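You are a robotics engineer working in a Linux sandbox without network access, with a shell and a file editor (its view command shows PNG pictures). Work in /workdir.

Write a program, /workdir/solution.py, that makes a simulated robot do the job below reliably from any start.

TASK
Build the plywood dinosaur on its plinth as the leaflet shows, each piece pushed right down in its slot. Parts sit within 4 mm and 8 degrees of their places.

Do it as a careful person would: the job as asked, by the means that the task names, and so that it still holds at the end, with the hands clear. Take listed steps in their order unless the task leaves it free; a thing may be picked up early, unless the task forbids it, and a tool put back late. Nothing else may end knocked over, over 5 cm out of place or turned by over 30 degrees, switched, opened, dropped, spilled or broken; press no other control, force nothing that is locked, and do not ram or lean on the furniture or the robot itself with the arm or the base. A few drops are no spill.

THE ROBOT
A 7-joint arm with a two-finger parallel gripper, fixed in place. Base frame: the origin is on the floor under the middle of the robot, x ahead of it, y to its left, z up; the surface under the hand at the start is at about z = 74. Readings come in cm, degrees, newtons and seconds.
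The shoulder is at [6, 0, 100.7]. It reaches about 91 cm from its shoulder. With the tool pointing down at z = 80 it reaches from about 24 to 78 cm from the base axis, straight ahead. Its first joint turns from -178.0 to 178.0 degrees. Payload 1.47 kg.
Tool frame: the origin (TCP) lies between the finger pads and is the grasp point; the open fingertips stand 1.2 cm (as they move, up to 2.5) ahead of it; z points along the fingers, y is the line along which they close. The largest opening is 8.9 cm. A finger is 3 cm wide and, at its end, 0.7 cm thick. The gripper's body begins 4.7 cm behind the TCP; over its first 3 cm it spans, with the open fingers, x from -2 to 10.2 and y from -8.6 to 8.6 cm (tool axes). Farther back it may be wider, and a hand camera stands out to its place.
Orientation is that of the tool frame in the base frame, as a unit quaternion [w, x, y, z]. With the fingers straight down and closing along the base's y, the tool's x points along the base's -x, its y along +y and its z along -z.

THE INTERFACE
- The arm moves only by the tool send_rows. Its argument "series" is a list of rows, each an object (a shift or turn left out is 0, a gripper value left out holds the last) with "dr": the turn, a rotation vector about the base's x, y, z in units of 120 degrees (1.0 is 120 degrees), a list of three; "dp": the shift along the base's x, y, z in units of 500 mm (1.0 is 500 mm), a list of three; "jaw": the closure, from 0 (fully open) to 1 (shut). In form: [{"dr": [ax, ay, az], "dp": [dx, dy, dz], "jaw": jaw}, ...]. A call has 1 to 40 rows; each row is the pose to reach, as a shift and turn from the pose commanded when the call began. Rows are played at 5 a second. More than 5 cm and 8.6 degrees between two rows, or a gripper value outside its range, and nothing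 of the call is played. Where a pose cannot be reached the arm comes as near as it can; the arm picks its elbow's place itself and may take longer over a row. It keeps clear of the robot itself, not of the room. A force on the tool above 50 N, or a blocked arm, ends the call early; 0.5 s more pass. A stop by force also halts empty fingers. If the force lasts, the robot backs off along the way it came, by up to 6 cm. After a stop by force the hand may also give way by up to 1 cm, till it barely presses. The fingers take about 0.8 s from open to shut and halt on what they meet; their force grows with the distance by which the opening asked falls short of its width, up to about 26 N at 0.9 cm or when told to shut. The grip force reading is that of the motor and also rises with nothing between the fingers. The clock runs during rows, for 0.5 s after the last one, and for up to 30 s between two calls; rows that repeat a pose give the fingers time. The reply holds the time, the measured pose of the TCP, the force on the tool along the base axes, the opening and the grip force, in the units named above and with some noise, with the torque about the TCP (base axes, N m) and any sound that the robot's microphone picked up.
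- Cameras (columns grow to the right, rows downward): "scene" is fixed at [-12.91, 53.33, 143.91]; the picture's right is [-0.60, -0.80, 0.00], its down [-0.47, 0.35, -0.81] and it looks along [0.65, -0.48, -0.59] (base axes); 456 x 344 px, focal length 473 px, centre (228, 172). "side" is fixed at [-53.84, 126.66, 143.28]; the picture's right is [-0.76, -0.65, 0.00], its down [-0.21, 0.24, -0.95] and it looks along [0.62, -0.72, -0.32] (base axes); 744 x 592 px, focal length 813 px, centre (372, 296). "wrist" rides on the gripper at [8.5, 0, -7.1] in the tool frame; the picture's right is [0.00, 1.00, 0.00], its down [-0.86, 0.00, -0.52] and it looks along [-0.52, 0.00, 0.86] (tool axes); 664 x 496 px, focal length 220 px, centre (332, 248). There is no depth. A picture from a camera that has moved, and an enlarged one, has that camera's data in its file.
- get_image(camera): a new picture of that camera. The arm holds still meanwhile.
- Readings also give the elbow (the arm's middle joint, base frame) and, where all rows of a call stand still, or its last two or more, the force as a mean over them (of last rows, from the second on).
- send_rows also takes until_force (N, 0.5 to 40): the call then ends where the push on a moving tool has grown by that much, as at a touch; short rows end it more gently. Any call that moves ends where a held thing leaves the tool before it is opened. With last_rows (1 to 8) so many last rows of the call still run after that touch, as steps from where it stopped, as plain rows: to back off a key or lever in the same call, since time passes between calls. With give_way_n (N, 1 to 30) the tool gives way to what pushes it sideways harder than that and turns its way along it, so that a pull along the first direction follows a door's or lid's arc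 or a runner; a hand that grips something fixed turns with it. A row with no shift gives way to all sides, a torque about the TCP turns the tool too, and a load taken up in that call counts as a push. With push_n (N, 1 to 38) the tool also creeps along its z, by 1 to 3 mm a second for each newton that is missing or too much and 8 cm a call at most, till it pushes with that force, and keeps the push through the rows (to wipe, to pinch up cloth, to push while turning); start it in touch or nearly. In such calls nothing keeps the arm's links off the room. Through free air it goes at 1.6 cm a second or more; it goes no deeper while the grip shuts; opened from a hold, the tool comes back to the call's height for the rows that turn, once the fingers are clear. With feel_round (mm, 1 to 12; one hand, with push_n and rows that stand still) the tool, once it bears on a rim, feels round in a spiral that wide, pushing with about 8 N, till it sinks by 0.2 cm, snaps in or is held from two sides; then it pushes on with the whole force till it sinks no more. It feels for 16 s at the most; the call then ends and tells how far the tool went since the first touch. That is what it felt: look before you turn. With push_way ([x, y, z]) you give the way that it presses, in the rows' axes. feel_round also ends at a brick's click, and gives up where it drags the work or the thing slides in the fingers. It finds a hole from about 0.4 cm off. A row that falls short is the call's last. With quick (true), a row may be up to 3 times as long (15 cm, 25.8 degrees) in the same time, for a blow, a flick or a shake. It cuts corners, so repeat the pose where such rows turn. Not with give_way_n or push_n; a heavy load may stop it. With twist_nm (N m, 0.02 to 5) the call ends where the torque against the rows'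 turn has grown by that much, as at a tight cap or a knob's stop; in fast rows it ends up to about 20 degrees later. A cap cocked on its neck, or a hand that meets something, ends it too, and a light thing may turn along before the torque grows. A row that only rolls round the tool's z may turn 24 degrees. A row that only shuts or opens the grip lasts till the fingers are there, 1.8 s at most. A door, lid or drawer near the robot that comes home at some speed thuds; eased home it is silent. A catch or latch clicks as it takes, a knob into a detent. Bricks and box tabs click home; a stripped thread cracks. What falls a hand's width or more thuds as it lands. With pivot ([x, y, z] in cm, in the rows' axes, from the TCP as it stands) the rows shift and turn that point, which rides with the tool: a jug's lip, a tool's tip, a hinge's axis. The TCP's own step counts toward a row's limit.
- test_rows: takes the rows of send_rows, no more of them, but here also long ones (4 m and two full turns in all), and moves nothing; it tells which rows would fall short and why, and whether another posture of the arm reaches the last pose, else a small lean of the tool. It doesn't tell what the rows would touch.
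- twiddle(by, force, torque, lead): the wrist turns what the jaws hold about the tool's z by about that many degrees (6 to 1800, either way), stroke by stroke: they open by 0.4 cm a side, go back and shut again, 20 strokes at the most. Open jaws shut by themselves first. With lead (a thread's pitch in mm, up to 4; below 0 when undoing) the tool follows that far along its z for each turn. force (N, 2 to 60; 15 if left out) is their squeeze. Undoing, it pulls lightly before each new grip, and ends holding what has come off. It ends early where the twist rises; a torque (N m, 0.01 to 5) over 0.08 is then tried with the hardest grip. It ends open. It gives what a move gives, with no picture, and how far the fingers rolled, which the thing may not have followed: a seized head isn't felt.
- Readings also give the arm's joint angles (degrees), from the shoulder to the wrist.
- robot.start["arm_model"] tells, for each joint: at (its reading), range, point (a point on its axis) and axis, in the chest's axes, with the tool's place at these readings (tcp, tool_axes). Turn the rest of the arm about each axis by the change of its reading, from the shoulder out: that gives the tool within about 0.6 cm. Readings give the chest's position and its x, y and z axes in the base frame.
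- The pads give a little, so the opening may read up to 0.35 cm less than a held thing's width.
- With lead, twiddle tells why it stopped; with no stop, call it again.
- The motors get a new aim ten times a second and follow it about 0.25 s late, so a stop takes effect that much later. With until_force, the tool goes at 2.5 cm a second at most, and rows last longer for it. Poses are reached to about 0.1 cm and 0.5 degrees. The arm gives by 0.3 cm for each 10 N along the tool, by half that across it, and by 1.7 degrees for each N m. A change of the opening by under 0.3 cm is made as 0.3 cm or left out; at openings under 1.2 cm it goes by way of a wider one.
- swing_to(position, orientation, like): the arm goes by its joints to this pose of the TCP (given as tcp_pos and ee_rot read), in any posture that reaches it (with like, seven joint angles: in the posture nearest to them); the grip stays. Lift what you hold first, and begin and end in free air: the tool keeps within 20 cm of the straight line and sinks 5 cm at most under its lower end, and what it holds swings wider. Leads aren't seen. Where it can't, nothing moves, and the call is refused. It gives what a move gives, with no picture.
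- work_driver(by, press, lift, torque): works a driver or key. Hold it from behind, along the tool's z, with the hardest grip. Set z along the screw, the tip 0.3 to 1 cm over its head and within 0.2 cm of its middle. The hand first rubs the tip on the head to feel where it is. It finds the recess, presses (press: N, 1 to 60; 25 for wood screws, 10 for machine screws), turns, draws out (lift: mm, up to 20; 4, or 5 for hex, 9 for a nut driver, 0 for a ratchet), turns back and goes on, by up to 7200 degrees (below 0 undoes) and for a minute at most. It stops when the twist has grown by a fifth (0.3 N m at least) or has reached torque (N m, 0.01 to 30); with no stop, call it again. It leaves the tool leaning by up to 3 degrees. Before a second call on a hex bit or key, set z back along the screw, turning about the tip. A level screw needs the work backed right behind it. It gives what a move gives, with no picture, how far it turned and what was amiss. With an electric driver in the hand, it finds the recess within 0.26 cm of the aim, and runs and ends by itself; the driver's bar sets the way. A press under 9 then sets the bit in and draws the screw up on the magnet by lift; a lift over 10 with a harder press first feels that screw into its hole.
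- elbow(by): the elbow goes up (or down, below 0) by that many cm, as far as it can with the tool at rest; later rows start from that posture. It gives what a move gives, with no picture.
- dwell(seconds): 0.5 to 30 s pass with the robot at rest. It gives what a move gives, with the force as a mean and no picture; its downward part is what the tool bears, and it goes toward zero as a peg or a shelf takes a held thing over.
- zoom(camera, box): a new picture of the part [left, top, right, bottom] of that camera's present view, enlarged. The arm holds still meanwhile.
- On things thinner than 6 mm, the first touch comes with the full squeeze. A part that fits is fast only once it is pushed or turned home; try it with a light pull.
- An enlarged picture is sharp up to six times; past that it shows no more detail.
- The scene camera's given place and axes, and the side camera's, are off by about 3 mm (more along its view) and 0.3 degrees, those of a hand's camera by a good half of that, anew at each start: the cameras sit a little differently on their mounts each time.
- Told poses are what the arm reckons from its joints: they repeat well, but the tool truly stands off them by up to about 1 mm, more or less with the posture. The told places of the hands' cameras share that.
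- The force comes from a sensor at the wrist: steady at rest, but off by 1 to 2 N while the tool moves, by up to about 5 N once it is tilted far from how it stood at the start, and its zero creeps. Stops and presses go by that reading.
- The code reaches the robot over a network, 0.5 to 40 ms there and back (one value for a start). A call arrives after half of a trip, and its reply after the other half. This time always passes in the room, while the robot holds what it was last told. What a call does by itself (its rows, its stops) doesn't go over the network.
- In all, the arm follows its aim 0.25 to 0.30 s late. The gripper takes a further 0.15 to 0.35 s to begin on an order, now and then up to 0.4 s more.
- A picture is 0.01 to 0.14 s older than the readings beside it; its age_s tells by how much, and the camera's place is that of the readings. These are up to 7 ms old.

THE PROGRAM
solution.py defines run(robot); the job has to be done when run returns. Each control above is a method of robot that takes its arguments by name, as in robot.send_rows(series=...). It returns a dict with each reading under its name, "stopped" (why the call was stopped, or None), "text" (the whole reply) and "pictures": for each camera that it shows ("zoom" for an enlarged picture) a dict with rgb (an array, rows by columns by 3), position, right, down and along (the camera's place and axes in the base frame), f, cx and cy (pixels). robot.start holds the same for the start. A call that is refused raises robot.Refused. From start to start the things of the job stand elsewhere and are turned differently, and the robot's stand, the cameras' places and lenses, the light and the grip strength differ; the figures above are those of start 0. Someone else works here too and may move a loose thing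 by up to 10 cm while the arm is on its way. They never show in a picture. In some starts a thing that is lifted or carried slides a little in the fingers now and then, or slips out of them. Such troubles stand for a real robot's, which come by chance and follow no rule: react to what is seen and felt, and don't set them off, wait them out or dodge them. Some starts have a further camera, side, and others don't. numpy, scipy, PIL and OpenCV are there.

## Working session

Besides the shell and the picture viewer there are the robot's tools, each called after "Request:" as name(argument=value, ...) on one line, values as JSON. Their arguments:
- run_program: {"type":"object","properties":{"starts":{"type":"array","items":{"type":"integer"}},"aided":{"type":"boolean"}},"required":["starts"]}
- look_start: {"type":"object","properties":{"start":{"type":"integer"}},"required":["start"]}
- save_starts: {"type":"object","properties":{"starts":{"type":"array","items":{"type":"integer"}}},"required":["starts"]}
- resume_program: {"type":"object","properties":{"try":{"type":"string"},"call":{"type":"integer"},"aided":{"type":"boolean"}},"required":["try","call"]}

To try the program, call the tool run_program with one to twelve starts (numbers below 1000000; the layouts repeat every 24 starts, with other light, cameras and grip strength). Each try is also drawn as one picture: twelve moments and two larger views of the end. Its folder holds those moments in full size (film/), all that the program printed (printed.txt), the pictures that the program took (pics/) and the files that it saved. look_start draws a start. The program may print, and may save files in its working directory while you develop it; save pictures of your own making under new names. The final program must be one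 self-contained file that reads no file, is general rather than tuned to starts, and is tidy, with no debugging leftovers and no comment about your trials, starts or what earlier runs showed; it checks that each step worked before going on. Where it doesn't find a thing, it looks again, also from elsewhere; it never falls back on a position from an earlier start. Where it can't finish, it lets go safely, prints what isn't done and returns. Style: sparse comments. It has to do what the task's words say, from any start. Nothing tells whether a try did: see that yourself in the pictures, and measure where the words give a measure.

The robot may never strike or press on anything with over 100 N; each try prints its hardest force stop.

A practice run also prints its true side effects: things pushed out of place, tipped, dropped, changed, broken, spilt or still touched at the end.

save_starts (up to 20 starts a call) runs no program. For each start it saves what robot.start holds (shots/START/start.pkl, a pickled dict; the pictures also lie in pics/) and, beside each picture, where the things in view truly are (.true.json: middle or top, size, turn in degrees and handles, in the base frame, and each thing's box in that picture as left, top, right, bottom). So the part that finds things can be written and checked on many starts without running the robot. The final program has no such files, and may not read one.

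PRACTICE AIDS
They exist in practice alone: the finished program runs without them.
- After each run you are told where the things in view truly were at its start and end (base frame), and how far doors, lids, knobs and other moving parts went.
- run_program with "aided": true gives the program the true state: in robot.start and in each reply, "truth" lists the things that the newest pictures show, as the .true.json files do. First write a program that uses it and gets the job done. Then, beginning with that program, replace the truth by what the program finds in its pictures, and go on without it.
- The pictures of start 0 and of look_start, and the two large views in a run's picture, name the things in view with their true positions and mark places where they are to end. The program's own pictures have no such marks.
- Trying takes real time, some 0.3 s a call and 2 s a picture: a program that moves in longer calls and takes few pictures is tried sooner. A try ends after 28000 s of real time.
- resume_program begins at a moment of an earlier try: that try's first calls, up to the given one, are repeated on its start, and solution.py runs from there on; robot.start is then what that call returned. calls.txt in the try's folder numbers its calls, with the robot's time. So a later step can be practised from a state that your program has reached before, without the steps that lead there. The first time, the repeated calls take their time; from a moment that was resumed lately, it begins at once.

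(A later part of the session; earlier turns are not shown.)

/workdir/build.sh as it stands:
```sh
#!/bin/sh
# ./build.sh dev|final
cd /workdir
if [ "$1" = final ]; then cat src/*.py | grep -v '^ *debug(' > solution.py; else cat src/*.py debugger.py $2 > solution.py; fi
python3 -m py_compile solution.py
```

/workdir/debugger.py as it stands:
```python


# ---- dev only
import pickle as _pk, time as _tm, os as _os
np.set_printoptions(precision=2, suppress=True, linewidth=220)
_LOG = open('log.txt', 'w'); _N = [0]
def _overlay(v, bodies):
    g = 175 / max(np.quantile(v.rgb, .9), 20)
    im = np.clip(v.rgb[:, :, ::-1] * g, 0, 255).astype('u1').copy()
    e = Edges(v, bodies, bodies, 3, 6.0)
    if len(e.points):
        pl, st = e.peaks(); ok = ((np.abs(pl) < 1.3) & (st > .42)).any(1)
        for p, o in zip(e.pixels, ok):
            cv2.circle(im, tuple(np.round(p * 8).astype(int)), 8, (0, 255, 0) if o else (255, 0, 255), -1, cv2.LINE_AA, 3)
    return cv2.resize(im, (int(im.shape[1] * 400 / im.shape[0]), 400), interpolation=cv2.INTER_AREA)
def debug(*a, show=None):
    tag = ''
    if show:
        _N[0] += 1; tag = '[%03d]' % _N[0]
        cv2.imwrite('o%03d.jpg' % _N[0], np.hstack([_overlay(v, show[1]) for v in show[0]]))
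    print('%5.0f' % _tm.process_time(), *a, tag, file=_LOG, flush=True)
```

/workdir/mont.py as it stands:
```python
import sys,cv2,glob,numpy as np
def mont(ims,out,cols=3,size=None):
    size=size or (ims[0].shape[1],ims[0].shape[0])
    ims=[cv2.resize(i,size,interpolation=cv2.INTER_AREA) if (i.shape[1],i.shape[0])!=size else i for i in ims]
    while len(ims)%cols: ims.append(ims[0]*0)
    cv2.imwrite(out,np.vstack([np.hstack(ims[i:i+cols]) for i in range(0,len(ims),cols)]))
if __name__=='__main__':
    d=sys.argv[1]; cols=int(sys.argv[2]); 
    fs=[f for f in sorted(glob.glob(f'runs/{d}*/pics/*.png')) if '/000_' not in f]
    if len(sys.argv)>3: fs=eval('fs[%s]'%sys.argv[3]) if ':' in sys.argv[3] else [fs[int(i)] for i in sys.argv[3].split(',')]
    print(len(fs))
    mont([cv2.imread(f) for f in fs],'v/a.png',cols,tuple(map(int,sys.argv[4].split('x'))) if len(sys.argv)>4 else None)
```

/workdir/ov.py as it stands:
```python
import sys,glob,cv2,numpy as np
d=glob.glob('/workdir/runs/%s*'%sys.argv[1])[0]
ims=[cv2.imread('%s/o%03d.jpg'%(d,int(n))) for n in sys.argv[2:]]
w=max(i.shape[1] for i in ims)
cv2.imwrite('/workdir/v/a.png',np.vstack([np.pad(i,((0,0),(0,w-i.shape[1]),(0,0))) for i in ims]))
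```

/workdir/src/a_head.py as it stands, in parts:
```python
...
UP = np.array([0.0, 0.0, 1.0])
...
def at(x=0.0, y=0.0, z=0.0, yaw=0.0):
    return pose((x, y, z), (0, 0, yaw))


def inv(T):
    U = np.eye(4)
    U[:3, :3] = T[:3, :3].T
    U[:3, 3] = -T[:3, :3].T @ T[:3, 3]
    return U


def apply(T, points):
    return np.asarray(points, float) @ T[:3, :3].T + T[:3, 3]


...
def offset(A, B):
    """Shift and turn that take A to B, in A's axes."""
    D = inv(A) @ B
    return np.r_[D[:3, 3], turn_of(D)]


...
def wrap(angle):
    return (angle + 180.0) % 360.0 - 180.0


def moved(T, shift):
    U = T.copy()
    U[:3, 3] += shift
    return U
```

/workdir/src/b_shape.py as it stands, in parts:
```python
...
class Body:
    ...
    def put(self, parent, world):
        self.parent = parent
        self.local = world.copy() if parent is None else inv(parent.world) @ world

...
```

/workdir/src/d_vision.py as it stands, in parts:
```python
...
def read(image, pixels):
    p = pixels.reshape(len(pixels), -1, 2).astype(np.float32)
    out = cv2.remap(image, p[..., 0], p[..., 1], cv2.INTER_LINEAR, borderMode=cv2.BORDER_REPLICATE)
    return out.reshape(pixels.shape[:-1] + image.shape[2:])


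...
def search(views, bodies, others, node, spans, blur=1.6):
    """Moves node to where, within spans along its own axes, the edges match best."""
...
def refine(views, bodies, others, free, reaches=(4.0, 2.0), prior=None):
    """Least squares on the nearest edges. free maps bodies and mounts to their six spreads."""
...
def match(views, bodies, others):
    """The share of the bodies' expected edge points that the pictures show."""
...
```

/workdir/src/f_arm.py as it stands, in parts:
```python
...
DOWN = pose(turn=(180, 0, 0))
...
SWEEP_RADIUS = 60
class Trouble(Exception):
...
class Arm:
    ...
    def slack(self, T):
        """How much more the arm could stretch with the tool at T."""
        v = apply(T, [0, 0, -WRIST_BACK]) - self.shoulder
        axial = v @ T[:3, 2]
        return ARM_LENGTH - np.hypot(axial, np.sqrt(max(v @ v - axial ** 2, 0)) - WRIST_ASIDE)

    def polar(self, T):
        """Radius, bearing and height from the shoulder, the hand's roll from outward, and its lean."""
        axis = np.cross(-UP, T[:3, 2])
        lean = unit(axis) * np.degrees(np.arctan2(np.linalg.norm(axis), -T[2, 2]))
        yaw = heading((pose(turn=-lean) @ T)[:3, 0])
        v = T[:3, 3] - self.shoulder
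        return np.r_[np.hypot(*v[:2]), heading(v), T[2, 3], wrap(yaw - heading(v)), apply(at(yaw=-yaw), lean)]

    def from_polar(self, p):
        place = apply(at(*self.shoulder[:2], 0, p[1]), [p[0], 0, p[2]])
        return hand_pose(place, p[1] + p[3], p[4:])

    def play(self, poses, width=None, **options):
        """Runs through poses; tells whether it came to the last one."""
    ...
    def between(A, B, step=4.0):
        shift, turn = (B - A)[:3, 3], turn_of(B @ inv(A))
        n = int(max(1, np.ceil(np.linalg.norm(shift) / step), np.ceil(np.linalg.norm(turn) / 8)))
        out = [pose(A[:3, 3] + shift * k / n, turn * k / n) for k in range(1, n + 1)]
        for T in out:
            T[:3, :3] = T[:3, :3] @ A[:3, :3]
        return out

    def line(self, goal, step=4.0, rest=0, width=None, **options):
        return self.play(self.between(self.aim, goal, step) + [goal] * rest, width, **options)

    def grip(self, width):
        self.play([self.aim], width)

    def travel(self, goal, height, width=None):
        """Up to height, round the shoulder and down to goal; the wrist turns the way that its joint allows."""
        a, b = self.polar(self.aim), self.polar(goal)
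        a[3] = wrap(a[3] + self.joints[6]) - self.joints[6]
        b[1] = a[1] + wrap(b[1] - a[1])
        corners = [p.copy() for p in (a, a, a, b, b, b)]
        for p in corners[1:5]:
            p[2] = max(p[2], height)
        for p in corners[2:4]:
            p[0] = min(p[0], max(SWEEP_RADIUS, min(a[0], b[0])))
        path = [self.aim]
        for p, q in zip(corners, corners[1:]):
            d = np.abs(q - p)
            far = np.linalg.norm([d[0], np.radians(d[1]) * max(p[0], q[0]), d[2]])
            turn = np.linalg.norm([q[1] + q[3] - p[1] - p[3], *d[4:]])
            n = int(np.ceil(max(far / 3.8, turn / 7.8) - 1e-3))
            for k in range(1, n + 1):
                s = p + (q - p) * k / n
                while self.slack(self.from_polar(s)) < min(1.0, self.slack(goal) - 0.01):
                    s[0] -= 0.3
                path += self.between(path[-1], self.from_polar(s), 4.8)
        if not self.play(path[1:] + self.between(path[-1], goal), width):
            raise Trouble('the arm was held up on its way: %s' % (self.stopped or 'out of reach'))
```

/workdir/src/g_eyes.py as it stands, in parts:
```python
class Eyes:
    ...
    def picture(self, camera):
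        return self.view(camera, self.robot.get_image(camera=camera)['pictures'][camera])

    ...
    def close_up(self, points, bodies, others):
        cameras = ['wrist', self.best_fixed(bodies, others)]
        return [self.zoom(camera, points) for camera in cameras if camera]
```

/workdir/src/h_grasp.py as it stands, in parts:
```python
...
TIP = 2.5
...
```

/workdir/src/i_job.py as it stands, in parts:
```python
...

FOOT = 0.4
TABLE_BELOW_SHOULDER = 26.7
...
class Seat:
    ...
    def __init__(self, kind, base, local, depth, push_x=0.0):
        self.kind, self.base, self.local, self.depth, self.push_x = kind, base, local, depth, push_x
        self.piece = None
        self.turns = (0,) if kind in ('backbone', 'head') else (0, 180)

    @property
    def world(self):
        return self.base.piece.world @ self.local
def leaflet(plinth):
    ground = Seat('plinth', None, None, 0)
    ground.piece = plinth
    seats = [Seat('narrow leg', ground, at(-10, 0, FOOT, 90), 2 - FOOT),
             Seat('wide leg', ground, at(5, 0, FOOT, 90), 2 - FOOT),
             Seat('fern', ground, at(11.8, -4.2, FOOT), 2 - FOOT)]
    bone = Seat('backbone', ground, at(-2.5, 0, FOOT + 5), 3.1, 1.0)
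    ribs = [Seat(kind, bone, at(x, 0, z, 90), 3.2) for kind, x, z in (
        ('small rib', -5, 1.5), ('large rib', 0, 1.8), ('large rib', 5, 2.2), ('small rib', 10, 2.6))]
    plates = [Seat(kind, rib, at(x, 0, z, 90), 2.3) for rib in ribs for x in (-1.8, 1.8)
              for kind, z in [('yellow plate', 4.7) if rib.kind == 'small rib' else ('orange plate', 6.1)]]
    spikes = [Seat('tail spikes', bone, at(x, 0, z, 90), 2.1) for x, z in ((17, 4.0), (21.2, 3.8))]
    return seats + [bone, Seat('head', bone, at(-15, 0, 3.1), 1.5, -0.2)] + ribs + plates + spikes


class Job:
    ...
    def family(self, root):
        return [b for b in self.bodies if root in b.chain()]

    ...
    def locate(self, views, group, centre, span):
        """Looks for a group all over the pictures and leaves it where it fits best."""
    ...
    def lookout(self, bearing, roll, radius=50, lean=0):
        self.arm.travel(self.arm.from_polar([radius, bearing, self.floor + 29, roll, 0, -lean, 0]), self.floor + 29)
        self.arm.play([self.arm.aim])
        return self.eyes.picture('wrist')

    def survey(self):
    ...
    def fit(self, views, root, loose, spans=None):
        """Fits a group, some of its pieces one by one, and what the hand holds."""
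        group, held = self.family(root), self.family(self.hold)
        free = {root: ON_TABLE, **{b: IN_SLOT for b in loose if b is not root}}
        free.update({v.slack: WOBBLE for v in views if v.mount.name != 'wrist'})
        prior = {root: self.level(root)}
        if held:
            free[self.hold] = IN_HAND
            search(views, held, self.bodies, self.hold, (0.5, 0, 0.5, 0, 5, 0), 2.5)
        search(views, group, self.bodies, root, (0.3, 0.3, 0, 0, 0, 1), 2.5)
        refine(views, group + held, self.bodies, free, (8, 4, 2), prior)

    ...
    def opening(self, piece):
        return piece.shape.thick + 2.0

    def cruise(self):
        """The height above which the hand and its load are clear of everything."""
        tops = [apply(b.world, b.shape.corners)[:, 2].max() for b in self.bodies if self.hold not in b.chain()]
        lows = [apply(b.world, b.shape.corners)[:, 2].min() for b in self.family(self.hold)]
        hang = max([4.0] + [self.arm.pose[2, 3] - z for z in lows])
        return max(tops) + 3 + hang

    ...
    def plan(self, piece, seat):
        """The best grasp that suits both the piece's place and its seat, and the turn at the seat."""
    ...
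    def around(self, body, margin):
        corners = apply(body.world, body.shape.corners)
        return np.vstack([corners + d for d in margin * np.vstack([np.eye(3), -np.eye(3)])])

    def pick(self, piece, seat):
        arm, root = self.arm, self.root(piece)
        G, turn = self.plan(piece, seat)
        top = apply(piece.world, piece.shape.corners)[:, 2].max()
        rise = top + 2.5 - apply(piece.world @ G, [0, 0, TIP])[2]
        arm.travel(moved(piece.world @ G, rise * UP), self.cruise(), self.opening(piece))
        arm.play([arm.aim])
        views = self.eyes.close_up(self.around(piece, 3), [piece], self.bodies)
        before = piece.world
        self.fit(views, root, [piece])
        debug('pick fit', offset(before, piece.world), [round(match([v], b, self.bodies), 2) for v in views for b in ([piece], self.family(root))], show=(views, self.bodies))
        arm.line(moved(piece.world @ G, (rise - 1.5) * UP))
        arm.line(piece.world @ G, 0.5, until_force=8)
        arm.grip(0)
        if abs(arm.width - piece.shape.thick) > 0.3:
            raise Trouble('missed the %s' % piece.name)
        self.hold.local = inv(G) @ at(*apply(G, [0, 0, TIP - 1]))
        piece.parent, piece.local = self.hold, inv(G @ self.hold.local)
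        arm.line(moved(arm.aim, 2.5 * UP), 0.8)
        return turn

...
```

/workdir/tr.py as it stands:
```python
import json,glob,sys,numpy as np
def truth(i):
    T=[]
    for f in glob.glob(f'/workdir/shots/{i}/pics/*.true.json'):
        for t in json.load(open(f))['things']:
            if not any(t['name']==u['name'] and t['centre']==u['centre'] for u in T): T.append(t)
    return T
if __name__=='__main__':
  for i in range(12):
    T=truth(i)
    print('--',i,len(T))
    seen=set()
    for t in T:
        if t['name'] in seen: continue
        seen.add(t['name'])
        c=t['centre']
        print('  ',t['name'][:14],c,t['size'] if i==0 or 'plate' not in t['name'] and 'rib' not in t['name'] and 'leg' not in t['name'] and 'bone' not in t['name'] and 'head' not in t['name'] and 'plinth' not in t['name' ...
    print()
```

View /workdir/v/a.png

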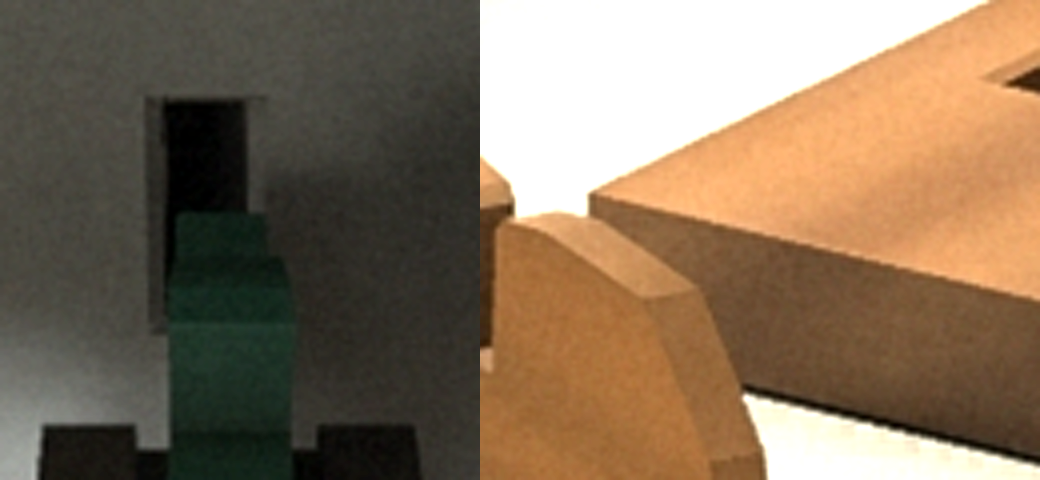

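```bash
cd /workdir && cat > dumper.py <<'E'
import pickle,io
NS={}
def make(c): return NS[c].__new__(NS[c])
def shape(n): return NS['SHAPES'][n]
def reshape(o,t): return NS['Shape'](o,t)
def dump(obj,f,ns):
    names={id(s):n for n,s in ns['SHAPES'].items()}
    class P(pickle.Pickler):
        def reducer_override(self,o):
            c=type(o).__name__
            if c=='Shape': return (shape,(names[id(o)],)) if id(o) in names else (reshape,(o.outline,o.thick))
            if c in('View','Body','Arm','Eyes','Job','Seat'):
                d={k:({} if k=='levels' else v) for k,v in o.__dict__.items() if k not in('robot',)}
                if c=='Eyes': d['first']={k:{a:(b if a!='rgb' else b*0) for a,b in v.items()} for k,v in d['first'].items()}
                return make,(c,),d
            return NotImplemented
    import gzip
    with gzip.open(f,'wb',1) as h: P(h).dump(obj)
def load(f,ns):
    import gzip
    NS.update(ns); return pickle.load(gzip.open(f))
E
python3 - <<'E'
s=open('/workdir/debugger.py').read()
s=s.replace("def debug(*a, show=None):\n    tag = ''\n","""import sys as _sys; _sys.path.insert(0, '/workdir'); import dumper as _du
np.set_printoptions(legacy='1.25')
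def debug(*a, show=None, dump=None):
    tag = ''
    if dump:
        _du.dump(dump, 'd%03d.pk' % (_N[0] + 1), globals())
        if not a: return
""")
open('/workdir/debugger.py','w').write(s)
s=open('/workdir/dev.py').read()
s+='''
import dumper
def load(run,n): return dumper.load(glob.glob('/workdir/runs/%s*/d%03d.pk'%(run,n))[0],globals())
def debug(*a,**k): pass
'''
open('/workdir/dev.py','w').write(s)

s=open('/workdir/src/f_arm.py').read()
a=s.index('    def travel(')
s=s[:a]+'''    def travel(self, goal, height, width=None, radius=None):
        """Up to height, round the shoulder and gently down to goal; tells whether it came down freely."""
        a, b = self.polar(self.aim), self.polar(goal)
        a[3] = wrap(a[3] + self.joints[6]) - self.joints[6]
        b[1] = a[1] + wrap(b[1] - a[1])
        corners = [p.copy() for p in (a, a, a, b, b)]
        for p in corners[1:]:
            p[2] = max(p[2], height)
        for p in corners[2:4]:
            p[0] = radius or min(p[0], max(SWEEP_RADIUS, min(a[0], b[0])))
        path = [self.aim]
        for p, q in zip(corners, corners[1:]):
            d = np.abs(q - p)
            far = np.linalg.norm([d[0], np.radians(d[1]) * max(p[0], q[0]), d[2]])
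            turn = np.linalg.norm([q[1] + q[3] - p[1] - p[3], *d[4:]])
            n = int(np.ceil(max(far / 3.8, turn / 7.8) - 1e-3))
            for k in range(1, n + 1):
                s = p + (q - p) * k / n
                while self.slack(self.from_polar(s)) < 0.5:
                    s[0] -= 0.3
                path += self.between(path[-1], self.from_polar(s), 4.8)
        if not self.play(path[1:] + path[-1:], width):
            raise Trouble('the arm was held up on its way: %s' % (self.stopped or 'out of reach'))
        return np.abs(goal - self.aim).max() < 0.01 or self.line(goal, 1.0, rest=1, until_force=4)


'''
open('/workdir/src/f_arm.py','w').write(s)

s=open('/workdir/src/i_job.py').read()
s=s.replace('FOOT = 0.4','FOOT = 0.8').replace("at(-15, 0, 3.1), 1.5, -0.2)","at(-15, 0, 3.3), 1.3, -0.2)")
s=s.replace('''        self.turns = (0,) if kind in ('backbone', 'head') else (0, 180)
''','''        self.turns = (0,) if kind in ('backbone', 'head') else (0, 180)
        # A firm push on the neck or the tail would tip the backbone out of its legs.
        self.force = 2.0 if kind in ('head', 'tail spikes') else 5.0
''')
s=s.replace('''        self.arm.play([self.arm.aim])
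        return self.eyes.picture('wrist')''','''        return self.eyes.picture('wrist')''')
s=s.replace('''        group, held = self.family(root), self.family(self.hold)
''','''        group, held = self.family(root), self.family(self.hold)
        debug(dump=(self, views, root, loose))
''')
a=s.index('    def pick(')
s=s[:a]+'''    def relocate(self, root):
        """Looks from above for a group that is no longer where it was."""
        arm = self.arm
        group = self.family(root)
        radius, bearing = arm.polar(at(*root.middle) @ DOWN)[:2]
        views = []
        for roll in (60, -60, 0):
            views.append(self.lookout(bearing + roll / 8, roll, np.clip(radius, 40, 55)))
            views += [self.eyes.picture(camera) for camera in self.eyes.fixed[:1] if roll == 60]
            if self.locate(views, group, root.middle, 16 if roll else 40):
                debug('relocated', root.name, show=(views, self.bodies))
                return
        raise Trouble('the %s was not found again' % root.name)

    def pick(self, piece, seat):
        arm, root = self.arm, self.root(piece)
        G, turn = self.plan(piece, seat)
        top = apply(piece.world, piece.shape.corners)[:, 2].max()
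        rise = top + 2.5 - apply(piece.world @ G, [0, 0, TIP])[2]
        arm.travel(moved(piece.world @ G, rise * UP), self.cruise(), self.opening(piece))
        views = self.eyes.close_up(self.around(piece, 3), [piece], self.bodies)
        before = piece.world
        self.fit(views, root, [piece])
        debug('pick fit', offset(before, piece.world), self.scores(views, piece, root), show=(views, self.bodies))
        if match(views[:1], self.family(root), self.bodies) < 0.45:
            self.relocate(root)
            return None
        if match(views, [piece], self.bodies) < 0.4:
            raise Trouble('the %s is gone' % piece.name)
        arm.line(moved(piece.world @ G, (rise - 1.5) * UP))
        if not arm.line(piece.world @ G, 0.5, until_force=4):
            return None
        arm.grip(0)
        if abs(arm.width - piece.shape.thick) > 0.3:
            arm.grip(self.opening(piece))
            return None
        self.hold.local = inv(G) @ at(*apply(G, [0, 0, TIP - 1]))
        piece.parent, piece.local = self.hold, inv(G @ self.hold.local)
        arm.line(moved(arm.aim, 2.5 * UP), 0.8)
        return turn

    def scores(self, views, piece, root):
        return np.array([[f([v], b, self.bodies) for v in views] for b in ([piece], self.family(root)) for f in (match, colour_match)]).ravel()

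    def align(self, piece, seat, turn):
        """Brings the held piece just over its slot, and gives the hand's pose with the piece home."""
        arm, base = self.arm, seat.base.piece
        root, above = self.root(base), (seat.depth + 1.0) * UP

        def target():
            return seat.world @ at(yaw=turn) @ inv(piece.world) @ arm.pose

        near = False
        for _ in range(6):
            if not near:
                arm.travel(moved(target(), above), self.cruise(), radius=39 if piece.name == 'backbone' else None)
            frame = np.vstack([self.around(piece, 1), apply(seat.world, piece.shape.corners) - UP])
            views = self.eyes.close_up(frame, [piece, base], self.bodies)
            before = self.hold.local, base.world
            self.fit(views, root, self.family(root))
            debug('place fit hold', offset(before[0], self.hold.local), 'base', offset(before[1], base.world), self.scores(views, piece, root), show=(views, self.bodies))
            near = match(views, self.family(root), self.bodies) > 0.45
            if not near:
                self.relocate(root)
                continue
            home = target()
            error = offset(arm.aim, moved(home, above))
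            arm.line(moved(home, above), 1.0, rest=1)
            if np.linalg.norm(error[:3]) < 0.4 and np.linalg.norm(error[3:]) < 2:
                return home
        raise Trouble('the %s could not be lined up with its slot' % piece.name)

    def insert(self, home, seat):
        """Pushes the piece down, and works it round in small circles where it catches."""
        arm = self.arm
        calm = arm.force

        def gap():
            return (arm.pose - home)[2, 3]

        for radius in (0.1, 0.16, 0.24, 0):
            arm.line(moved(arm.aim, -(gap() + 0.04 * seat.force + 0.05) * UP), 0.2, until_force=seat.force)
            debug('gap', (arm.pose - home)[:3, 3], arm.force - calm)
            if gap() < 0.25 or not radius:
                break
            centre = moved(arm.aim, -0.15 * UP)
            arm.play([centre] + [moved(centre, apply(at(yaw=a), [radius, 0, 0])) for a in range(0, 361, 40)] + [centre])
            debug('wiggled', (arm.pose - home)[:3, 3], arm.force - calm)
            arm.line(moved(centre, 0.015 * (arm.force - calm)))
        return gap() < 0.25

    def place(self, piece, seat, turn):
        arm, base = self.arm, seat.base.piece
        home = self.align(piece, seat, turn)
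        self.insert(home, seat)
        piece.put(base, seat.world)
        seat.piece = piece
        arm.grip(piece.shape.thick + 1.2)
        arm.line(moved(arm.aim, 5 * UP), 1.5, rest=1)
        views = self.eyes.close_up(self.around(piece, 2), [piece], self.bodies)
        self.fit(views, self.root(base), self.family(self.root(base)))
        debug('seated', offset(seat.world, piece.world), self.scores(views, piece, self.root(base)), show=(views, self.bodies))

    def build(self):
        self.survey()
        for seat in self.seats:
            debug('=====', seat.kind)
            spare = [b for b in self.bodies if b.name == seat.kind and self.root(b).name != 'plinth']
            piece = min(spare, key=lambda b: np.linalg.norm(b.middle - self.arm.shoulder))
            for _ in range(4):
                turn = self.pick(piece, seat)
                if turn is not None:
                    break
            else:
                raise Trouble('the %s could not be picked up' % piece.name)
            self.place(piece, seat, turn)
        self.arm.line(moved(self.arm.aim, 8 * UP))


def run(robot):
    try:
        Job(robot).build()
    except Trouble as trouble:
        debug('TROUBLE', trouble)
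        print('Not finished: %s.' % trouble)
'''
open('/workdir/src/i_job.py','w').write(s)
E
./build.sh dev
```

```text
(no output)
```

Request:
run_program(starts=[1,3,4,5], aided=true)

```text
start 1: the program ran to its end; ended at 13 s after 6 calls; force stops 0; side effects: none; picture: runs/012_start1/film.png
truly, at the start (base frame, cm): dinosaur plinth middle [40.7, 45.9, 75.0], turned -62.0 degrees; narrow leg piece middle [20.8, 81.6, 78.8], turned -46.0 degrees; wide leg piece middle [28.8, 73.4, 78.8], turned -46.0 degrees; backbone piece middle [30.9, 29.9, 79.4], turned -47.0 degrees; head piece middle [18.5, 54.9, 75.7], turned -125.0 degrees; small rib piece middle [11.8, 72.3, 78.3], turned -46.0 degrees; yellow back plate middle [53.4, 24.6, 77.1], turned -61.0 degrees; yellow back plate middle [61.8, 20.8, 77.1], turned -61.0 degrees; large rib piece middle [16.2, 77.0, 79.0], turned -46.0 degrees; orange back plate middle [57.0, 18.1, 77.7], turned -61.0 degrees; orange back plate middle [58.1, 27.3, 77.7], turned -61.0 degrees; large rib piece middle [24.3, 68.6, 79.0], turned -46.0 degrees; orange back plate middle [65.5, 14.3, 77.7], turned -61.0 degrees; orange back plate middle [66.6, 23.5, 77.7], turned -61.0 degrees; small rib piece middle [19.4, 64.3, 78.3], turned -46.0 degrees; yellow back plate middle [60.7, 11.6, 77.1], turned -61.0 degrees
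truly, at the end (base frame, cm): dinosaur plinth middle [40.7, 45.9, 75.0], turned -62.0 degrees; narrow leg piece middle [20.8, 81.6, 78.8], turned -46.0 degrees; wide leg piece middle [28.8, 73.4, 78.8], turned -46.0 degrees; backbone piece middle [30.9, 29.9, 79.4], turned -47.0 degrees; head piece middle [18.5, 54.9, 75.7], turned -125.0 degrees; small rib piece middle [11.8, 72.3, 78.3], turned -46.0 degrees; yellow back plate middle [53.4, 24.6, 77.1], turned -61.0 degrees; yellow back plate middle [61.8, 20.8, 77.1], turned -61.0 degrees; large rib piece middle [16.2, 77.0, 79.0], turned -46.0 degrees; orange back plate middle [57.0, 18.1, 77.7], turned -61.0 degrees; orange back plate middle [58.1, 27.3, 77.7], turned -61.0 degrees; large rib piece middle [24.3, 68.6, 79.0], turned -46.0 degrees; orange back plate middle [65.5, 14.3, 77.7], turned -61.0 degrees; orange back plate middle [66.6, 23.5, 77.7], turned -61.0 degrees; small rib piece middle [19.4, 64.3, 78.3], turned -46.0 degrees; yellow back plate middle [60.7, 11.6, 77.1], turned -61.0 degrees
Not finished: no grasp suits the narrow leg.

start 3: the program ran to its end; ended at 558 s after 306 calls; force stops 0; side effects: none; picture: runs/012_start3/film.png
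truly, at the start (base frame, cm): dinosaur plinth middle [50.6, 37.2, 75.0], turned 143.0 degrees; narrow leg piece middle [29.8, 71.0, 78.8], turned -43.0 degrees; wide leg piece middle [38.3, 63.2, 78.8], turned -43.0 degrees; backbone piece middle [36.8, 30.1, 79.4], turned -46.0 degrees; head piece middle [18.7, 36.1, 75.7], turned -73.0 degrees; small rib piece middle [21.4, 61.1, 78.3], turned -43.0 degrees; yellow back plate middle [58.8, 16.2, 77.1], turned -53.0 degrees; yellow back plate middle [67.7, 13.6, 77.1], turned -53.0 degrees; large rib piece middle [25.6, 66.0, 79.0], turned -43.0 degrees; orange back plate middle [63.4, 10.2, 77.7], turned -53.0 degrees; orange back plate middle [63.2, 19.5, 77.7], turned -53.0 degrees; large rib piece middle [34.1, 58.2, 79.0], turned -43.0 degrees; orange back plate middle [72.3, 7.6, 77.7], turned -53.0 degrees; orange back plate middle [72.1, 16.9, 77.7], turned -53.0 degrees; small rib piece middle [29.5, 53.6, 78.3], turned -43.0 degrees; yellow back plate middle [67.9, 4.3, 77.1], turned -53.0 degrees
truly, at the end (base frame, cm): dinosaur plinth middle [50.6, 37.2, 75.0], turned 143.0 degrees; narrow leg piece middle [58.6, 31.2, 78.8], turned -127.0 degrees; wide leg piece middle [46.6, 40.2, 78.8], turned -127.0 degrees; backbone piece middle [49.1, 38.4, 84.3], turned 143.0 degrees; head piece middle [65.8, 25.8, 84.8], turned 143.0 degrees; small rib piece middle [44.6, 41.8, 85.9], turned -129.0 degrees; yellow back plate middle [57.7, 34.1, 88.2], turned -34.0 degrees; yellow back plate middle [45.8, 43.2, 89.3], turned -37.0 degrees; large rib piece middle [48.6, 38.7, 86.2], turned -125.0 degrees; orange back plate middle [53.7, 37.2, 90.5], turned -36.0 degrees; orange back plate middle [51.5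, 34.3, 90.5], turned -38.0 degrees; large rib piece middle [52.6, 35.7, 85.8], turned -127.0 degrees; orange back plate middle [49.7, 40.2, 90.9], turned -35.0 degrees; orange back plate middle [47.6, 37.3, 90.9], turned -37.0 degrees; small rib piece middle [56.6, 32.7, 84.8], turned -127.0 degrees; yellow back plate middle [55.5, 31.3, 88.2], turned -39.0 degrees
Not finished: no grasp suits the yellow plate.

start 4: the program ran to its end; ended at 752 s after 385 calls; force stops 0; side effects: none; picture: runs/012_start4/film.png
truly, at the start (base frame, cm): dinosaur plinth middle [34.1, 50.2, 75.0], turned 114.0 degrees; narrow leg piece middle [12.2, 79.0, 78.8], turned -43.0 degrees; wide leg piece middle [20.6, 71.1, 78.8], turned -43.0 degrees; backbone piece middle [22.5, 28.9, 79.4], turned -39.0 degrees; head piece middle [4.5, 49.4, 75.7], turned -51.0 degrees; small rib piece middle [3.6, 69.2, 78.3], turned -43.0 degrees; yellow back plate middle [45.8, 26.8, 77.1], turned -51.0 degrees; yellow back plate middle [54.8, 24.4, 77.1], turned -51.0 degrees; large rib piece middle [7.9, 74.1, 79.0], turned -43.0 degrees; orange back plate middle [50.5, 21.0, 77.7], turned -51.0 degrees; orange back plate middle [50.1, 30.3, 77.7], turned -51.0 degrees; large rib piece middle [16.3, 66.2, 79.0], turned -43.0 degrees; orange back plate middle [59.5, 18.5, 77.7], turned -51.0 degrees; orange back plate middle [59.1, 27.8, 77.7], turned -51.0 degrees; small rib piece middle [11.7, 61.6, 78.3], turned -43.0 degrees; yellow back plate middle [55.2, 15.1, 77.1], turned -51.0 degrees
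truly, at the end (base frame, cm): dinosaur plinth middle [34.0, 50.1, 75.0], turned 114.0 degrees; narrow leg piece middle [38.0, 40.9, 78.8], turned -156.0 degrees; wide leg piece middle [32.0, 54.7, 78.8], turned -156.0 degrees; backbone piece middle [33.2, 51.8, 84.3], turned 114.0 degrees; head piece middle [41.6, 32.7, 84.8], turned 113.0 degrees; small rib piece middle [30.9, 56.9, 85.9], turned -156.0 degrees; yellow back plate middle [38.6, 43.9, 88.3], turned 115.0 degrees; yellow back plate middle [32.6, 57.6, 89.4], turned 114.0 degrees; large rib piece middle [32.9, 52.3, 86.2], turned -156.0 degrees; orange back plate middle [47.9, 36.5, 76.8], turned 107.0 degrees; orange back plate middle [39.6, 48.0, 76.3], turned 146.0 degrees; large rib piece middle [32.7, 46.8, 84.6], turned -156.0 degrees; orange back plate middle [34.5, 53.0, 90.9], turned 114.0 degrees; orange back plate middle [31.2, 51.6, 90.9], turned 114.0 degrees; small rib piece middle [37.0, 43.2, 84.8], turned -157.0 degrees; yellow back plate middle [35.3, 42.5, 88.2], turned 113.0 degrees

start 5: the program ran to its end; ended at 411 s after 239 calls; force stops 0; side effects: dino rib1 is still touched; picture: runs/012_start5/film.png
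truly, at the start (base frame, cm): dinosaur plinth middle [46.8, 42.5, 75.0], turned 148.0 degrees; narrow leg piece middle [17.2, 76.4, 78.8], turned -49.0 degrees; wide leg piece middle [24.7, 67.7, 78.8], turned -49.0 degrees; backbone piece middle [31.6, 28.3, 79.4], turned -61.0 degrees; head piece middle [9.7, 53.1, 75.7], turned -96.0 degrees; small rib piece middle [7.7, 67.6, 78.3], turned -49.0 degrees; yellow back plate middle [60.0, 11.5, 77.1], turned -19.0 degrees; yellow back plate middle [68.8, 14.3, 77.1], turned -19.0 degrees; large rib piece middle [12.4, 72.0, 79.0], turned -49.0 degrees; orange back plate middle [67.1, 9.1, 77.7], turned -19.0 degrees; orange back plate middle [61.7, 16.7, 77.7], turned -19.0 degrees; large rib piece middle [20.0, 63.3, 79.0], turned -49.0 degrees; orange back plate middle [75.9, 11.9, 77.7], turned -19.0 degrees; orange back plate middle [70.6, 19.5, 77.7], turned -19.0 degrees; small rib piece middle [14.9, 59.2, 78.3], turned -49.0 degrees; yellow back plate middle [74.2, 6.7, 77.1], turned -19.0 degrees
truly, at the end (base frame, cm): dinosaur plinth middle [46.7, 42.5, 75.0], turned 148.0 degrees; narrow leg piece middle [55.3, 37.1, 78.9], turned -122.0 degrees; wide leg piece middle [42.4, 45.1, 78.8], turned -122.0 degrees; backbone piece middle [45.6, 43.1, 85.4], turned 148.0 degrees; head piece middle [62.4, 32.6, 85.4], turned 147.0 degrees; small rib piece middle [7.4, 67.3, 78.3], turned -49.0 degrees; yellow back plate middle [60.0, 11.5, 77.1], turned -19.0 degrees; yellow back plate middle [68.8, 14.3, 77.1], turned -19.0 degrees; large rib piece middle [37.5, 46.4, 99.5], turned -66.0 degrees; orange back plate middle [67.1, 9.1, 77.7], turned -19.0 degrees; orange back plate middle [61.7, 16.7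, 77.7], turned -19.0 degrees; large rib piece middle [48.7, 41.2, 88.3], turned -121.0 degrees; orange back plate middle [75.9, 11.9, 77.7], turned -19.0 degrees; orange back plate middle [70.6, 19.5, 77.7], turned -19.0 degrees; small rib piece middle [53.6, 38.1, 85.0], turned -122.0 degrees; yellow back plate middle [74.2, 6.7, 77.1], turned -19.0 degrees
Not finished: the large rib could not be lined up with its slot.
```

```bash
cd /workdir; cat > lg.sh <<'E'
#!/bin/sh
# lg.sh RUNDIR : compact log without plain moves
grep -v -E "candidate|play [0-9]+ \{\} " /workdir/runs/$1/log.txt | grep -v -E "play.*(None|[0-9]) *$" | sed -e 's/: the force.*//' -e "s/play [0-9]* {'until_force': /stop /" -e 's/\[ */[/g' -e 's/  */ /g' -e 's/\([[ -]\)0\./\1./g' -e 's/ *\]/]/g' | cut -d' ' -f3- | cut -c1-170
E
chmod +x lg.sh; ./lg.sh 012_start5 | grep -v "^stop"
```

```text
calibrated table 73.79231469054336 {'scene': array([-.09, .26, -.27, -.27, -.03, .04]), 'wrist': array([-.13, .03, -.08, -.05, .04, .02]), 'side': array([-.05, -.07, -.2 
match [.58, .66, .75, .65, .68, .65] [001]
===== narrow leg 
grasp narrow leg cost 4.15 [-1. . 5.7] [-.45 . -.89] turn 0 [77.18 81.59 82.52 49.25 . -27. .] 
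pick fit [-.06 -.05 -.03 -.06 .09 .07] [.66 .78 .37 .82 .74 .86 .64 .87] [002]
place fit hold [-.05 . .01 .01 .07 -.01] base [.04 .07 -.05 -.01 .05 .09] [.71 .86 .26 .84 .82 .79 .71 .7] [003]
gap [.06 .03 .08] [.5 .6 1.3] 
seated [. -.01 .05 -.27 -. .09] [.84 .83 .4 .83 .87 .74 .68 .8] [004]
===== wide leg 
grasp wide leg cost 2.05 [1. . 4.7] [. . -1.] turn 0 [69.74 73.91 81.75 56.94 .08 -.01 .] 
pick fit [.04 -.01 . .06 .1 .06] [.86 .8 .54 .84 .8 .86 .6 .85] [005]
place fit hold [.01 -.01 .04 .1 .02 .04] base [.02 .03 .07 -.1 -.15 -.07] [.74 .88 .49 .92 .93 .73 .83 .78] [006]
gap [.02 -.07 .99] [.4 . -.1] 
wiggled [.02 -.06 .87] [1. . .3] 
gap [.06 -.03 .04] [.2 -.3 1.] 
seated [-. -.02 .04 -.19 -.06 -.] [.74 .83 .58 .89 .88 .81 .84 .88] [007]
===== fern 
grasp fern cost 1.75 [. . 3.1] [. -. -1.] turn 180 [67.89 22.48 80.29 -41.07 -. . .] 
pick fit [-.05 -.05 -. .22 .02 -.06] [.82 .74 .77 .78 .76 .89 .74 .82] [008]
place fit hold [.19 -.01 -.01 .1 -.03 .14] base [.02 -.02 .05 .09 .23 -.16] [.77 .85 .52 .79 .73 .71 .83 .85] [009]
gap [.05 -.07 1.09] [1.5 -.3 .7] 
wiggled [.05 -.04 1.09] [1.8 -1.9 2.5] 
gap [.03 -.05 1.09] [1.1 -.4 .9] 
wiggled [.06 -.08 .91] [2.7 .3 .1] 
gap [.08 -.07 .05] [1.7 -.3 .8] 
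seated [.02 -.01 .04 -.07 -.06 -.48] [.76 .63 .82 .82 .81 .72 .89 .87] [010]
===== backbone 
grasp backbone cost 1.76 [1. . 5.7] [. . -1.] turn 0 [39.35 52.58 82.89 66.85 . . .] 
pick fit [.05 -.03 .06 .1 -.01 -.05] [.83 .82 .53 .8 .86 .85 .48 .77] [011]
place fit hold [.1 -.02 .09 -.04 -1.88 -.] base [-.03 -.12 .13 -.02 .02 .11] [.8 .63 .34 .44 .74 .8 .78 .83] [012]
gap [.01 -. .15] [.2 . 1.5] 
seated [. . .03 -.06 -.06 .14] [.79 .83 .36 .48 .75 .76 .71 .85] [013]
===== head 
grasp head cost 2.76 [-.2 . 1.7] [. . -1.] turn 0 [51.98 86.07 77.99 -1.49 . . .] 
pick fit [-.02 -. .18 .02 .02 -.12] [.82 .77 .95 .92 .82 .77 .95 .92] [014]
place fit hold [-.02 .01 .03 -.02 .11 .3] base [.01 .07 .08 .03 .04 -.03] [.75 .88 .9 .9 .91 .82 .71 .81] [015]
gap [-.11 .03 1.11] [-.1 .1 .9] 
wiggled [-.16 .01 .98] [.2 . 1.1] 
gap [-.11 . .58] [.3 -.4 1.8] 
wiggled [-.06 .02 .39] [-.1 -.3 1.9] 
gap [-.02 .02 .31] [.3 -.6 2.6] 
wiggled [-.05 -.01 .22] [.7 -.3 2.8] 
gap [.02 -.05 .] [1.2 -1. 3.9] 
seated [-.07 .02 .01 .08 .23 -.68] [.34 .34 .83 .55 .61 .54 .77 .79] [016]
===== small rib 
grasp small rib cost 3.44 [2.5 . 3.9] [. . -1.] turn 0 [58.27 79.63 80.97 51.25 .09 -.04 .] 
pick fit [-.02 .02 .2 .11 .14 -.14] [.9 .89 .71 .71 .91 .87 .76 .78] [017]
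place fit hold [.04 -.01 .09 -.01 .08 .04] base [-.19 .06 -.04 .33 -.21 .19] [.7 .85 .65 .82 .37 .52 .79 .76] [018]
relocated plinth [019]
place fit hold [.02 .01 .05 -.04 .11 .06] base [-.01 .05 .1 .06 -.22 .11] [.83 .84 .7 .81 .36 .52 .78 .77] [020]
relocated plinth [021]
place fit hold [. . -. -. .05 .02] base [-.03 .05 .14 .35 -.14 .15] [.83 .82 .68 .81 .37 .51 .8 .76] [022]
relocated plinth [023]
place fit hold [-.01 -. .01 -.06 -.08 -.01] base [.03 .15 .14 .86 -.45 .33] [.78 .83 .69 .8 .39 .55 .78 .75] [024]
gap [-.03 .01 2.34] [.2 -.2 .2] 
wiggled [-.05 .01 2.34] [.7 .2 2.7] 
gap [.01 .01 2.23] [.3 -.3 1.6] 
wiggled [-.06 -. 2.22] [1.5 -.5 2.8] 
gap [-.01 -.01 2.18] [.8 -.4 1.7] 
wiggled [.02 .01 2.17] [1. -.5 2.8] 
gap [.07 .01 2.15] [.5 -1. 1.6] 
seated [.04 -.01 .14 .26 1.5 -.3] [.21 .76 .78 .84 .44 .52 .76 .81] [025]
===== large rib 
grasp large rib cost 3.19 [-2.5 . 5.1] [. . -1.] turn 0 [66.29 79.27 82.37 51.45 -.05 -.03 .] 
pick fit [-.01 -.02 -.01 .08 -.06 -.04] [.72 .87 .78 .86 .85 .87 .49 .81] [026]
place fit hold [.09 .01 .05 .02 .55 .17] base [-.04 -.08 .13 .15 -.15 .05] [.85 .93 .7 .91 .35 .58 .77 .91] [027]
gap [-.09 .02 2.33] [.4 .4 .8] 
wiggled [-.08 -. 2.32] [.5 .6 2.7] 
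gap [-.09 .02 2.28] [.9 1.2 1.] 
wiggled [-.06 -. 2.28] [.7 1.4 2.6] 
gap [.01 .08 2.25] [.3 .6 1.5] 
wiggled [-.04 .03 2.26] [.7 .8 3.7] 
gap [-.01 .04 2.23] [.7 1.2 1.] 
seated [-. -.01 .02 .59 -.02 .1] [.15 .03 .63 .55 .34 .33 .74 .73] [028]
===== large rib 
grasp large rib cost 4.09 [2.5 . 4.7] [-.16 . -.99] turn 0 [70.31 83.23 81.92 47.41 -.03 -9.02 .] 
pick fit [-.02 -.11 .03 .03 .06 -.21] [.81 .81 .79 .88 .85 .87 .61 .8] [029]
place fit hold [.07 . .01 -.07 .03 .15] base [.09 .01 -.01 -.07 -.12 -.02] [.77 .86 .67 .9 .41 .41 .63 .7] [030]
relocated plinth [031]
place fit hold [. . . -.01 .01 .01] base [.05 -.02 .14 .05 .05 .31] [.75 .87 .68 .9 .4 .41 .62 .69] [032]
relocated plinth [033]
place fit hold [-. -. .01 .01 -.03 .] base [.03 -.02 .14 -.13 .06 .29] [.78 .85 .67 .9 .41 .41 .61 .7] [034]
relocated plinth [035]
place fit hold [-. -. .01 . -.01 .01] base [.02 -.03 .13 -.01 .03 .3] [.71 .89 .67 .9 .4 .42 .62 .7] [036]
relocated plinth [037]
place fit hold [-. -. .01 -.01 -. -.] base [.04 .02 .13 -. .07 .18] [.75 .86 .67 .9 .41 .41 .61 .7] [038]
relocated plinth [039]
place fit hold [-. . . .01 -.01 .01] base [. -.02 .11 .02 .01 .31] [.76 .9 .67 .9 .41 .42 .62 .7] [040]
relocated plinth [041]
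TROUBLE the large rib could not be lined up with its slot 
```

View /workdir/runs/012_start5/film.png

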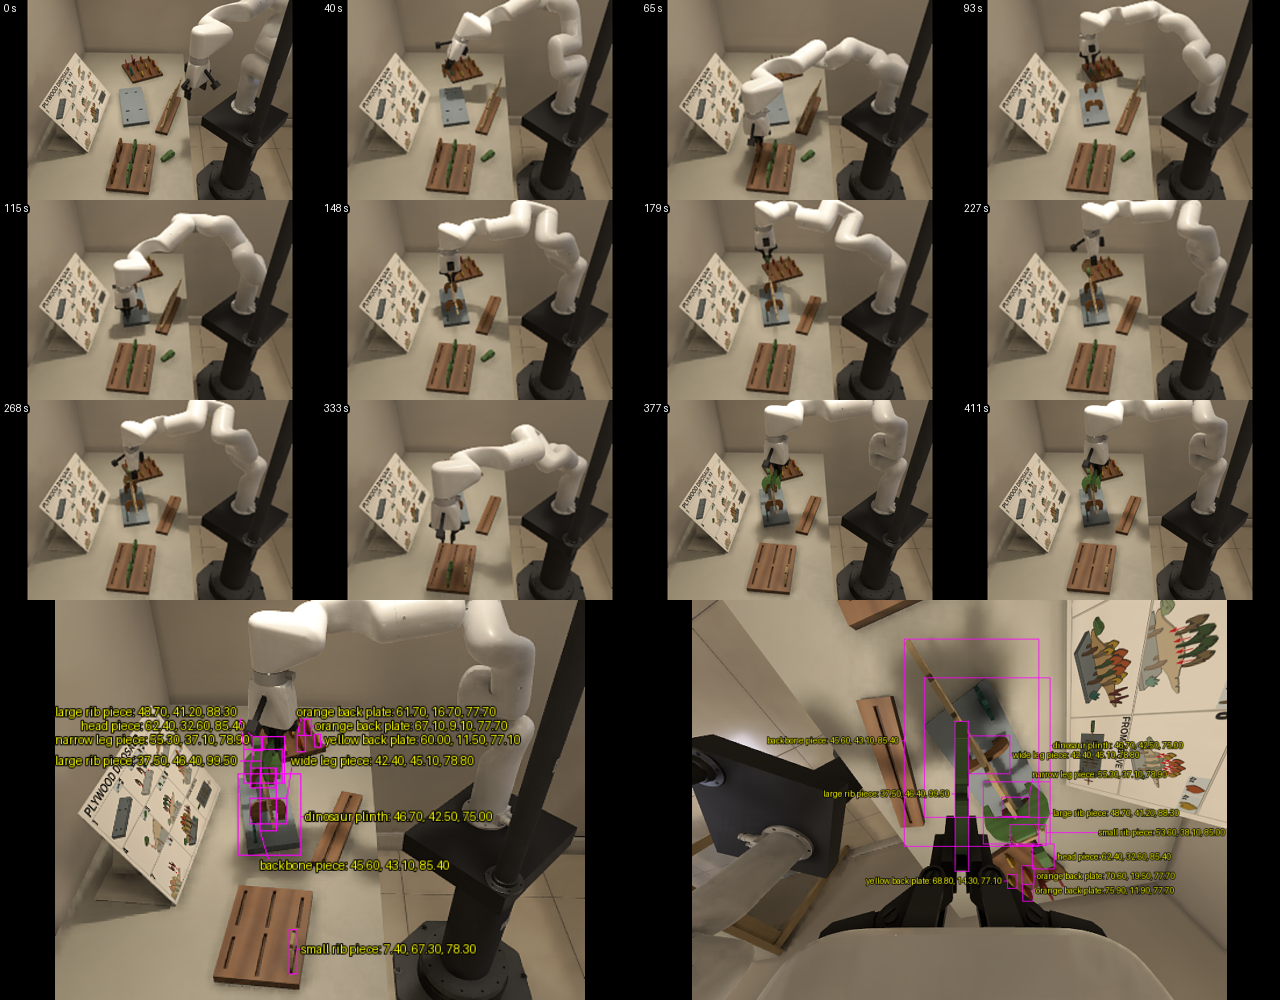

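```bash
cd /workdir; cat > t4.py <<'E'
from dev import *
import re,os
run=sys.argv[1]
for f in sorted(glob.glob('runs/%s/d*.pk'%run))[:int(sys.argv[2])]:
    n=int(f[-6:-3]); job,views,root,loose=load(run,n)
    held=job.family(job.hold)
    if not held: continue
    h0=job.hold.local.copy()
    job.fit(views,root,loose)
    h1=job.hold.local.copy()
    out='%3d %-12s joint %s'%(n,held[0].name,(h1-h0)[:3,3])
    for v in views:
        job.hold.local=h0.copy()
        search([v],held,job.bodies,job.hold,(.4,0,0,0,0,0),2.5)
        refine([v],held,job.bodies,{job.hold:(.3,.03,.001,.001,.001,.001)},(6,3,2))
        out+=' | %s %s sl %s'%(v.mount.name,(job.hold.local-h0)[:2,3],v.slack.local[:3,3] if v.mount.name!='wrist' else '')
    print(out)
E
python3 t4.py 012_start3 60
```

```text
  3 narrow leg   joint [ 0.01 -0.05  0.04] | wrist [ 0.04 -0.07] sl  | side [ 0.01 -0.07] sl [ 0.    0.01 -0.04]
  6 wide leg     joint [ 0.01 -0.06  0.1 ] | wrist [ 0.06 -0.07] sl  | side [-0.02 -0.17] sl [ 0.02 -0.01 -0.04]
  9 fern         joint [-0.1  -0.05 -0.02] | wrist [-0.09 -0.07] sl  | side [-0.13 -0.  ] sl [ 0.   -0.02 -0.03]
 12 backbone     joint [ 0.06 -0.07  0.07] | wrist [ 0.11 -0.08] sl  | side [-0.13  0.04] sl [ 0.02 -0.    0.01]
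 15 head         joint [ 0.01 -0.06  0.17] | wrist [ 0.08 -0.08] sl  | side [-0.38  0.1 ] sl [-0.    0.01 -0.  ]
 18 small rib    joint [ 0.01 -0.07  0.13] | wrist [ 0.17 -0.06] sl  | side [ 0.03 -0.02] sl [ 0.04 -0.01  0.03]
 21 large rib    joint [ 0.01 -0.06  0.01] | wrist [ 0.01 -0.07] sl  | side [ 0.02 -0.1 ] sl [ 0.03 -0.02  0.01]
 24 large rib    joint [ 0.01 -0.05  0.01] | wrist [-0.   -0.08] sl  | side [ 0.04 -0.04] sl [ 0.03 -0.01 -0.01]
 27 small rib    joint [ 0.07 -0.06  0.01] | wrist [ 0.05 -0.07] sl  | side [ 0.08 -0.04] sl [ 0.03 -0.03  0.02]
 30 yellow plate joint [-0.12 -0.06  0.03] | wrist [-0.09 -0.06] sl  | scene [-0.17 -0.02] sl [0.01 0.01 0.02]
 33 yellow plate joint [-0.08 -0.08  0.01] | wrist [-0.07 -0.06] sl  | side [-0.13 -0.03] sl [-0.01  0.01 -0.01]
 36 orange plate joint [-0.07 -0.07  0.08] | wrist [ 0.02 -0.06] sl  | side [-0.25  0.02] sl [-0.01  0.   -0.01]
 39 orange plate joint [-0.15 -0.05  0.07] | wrist [-0.05 -0.06] sl  | side [-0.21 -0.01] sl [-0.01  0.01 -0.01]
 42 orange plate joint [-0.09 -0.07  0.05] | wrist [-0.03 -0.06] sl  | side [-0.2  -0.01] sl [-0.    0.01 -0.  ]
 45 orange plate joint [-0.12 -0.06  0.07] | wrist [-0.05 -0.06] sl  | side [-0.26  0.02] sl [-0.01  0.   -0.02]
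 48 yellow plate joint [-0.13 -0.06  0.07] | wrist [-0.07 -0.06] sl  | side [-0.26  0.01] sl [ 0.   -0.    0.02]
```

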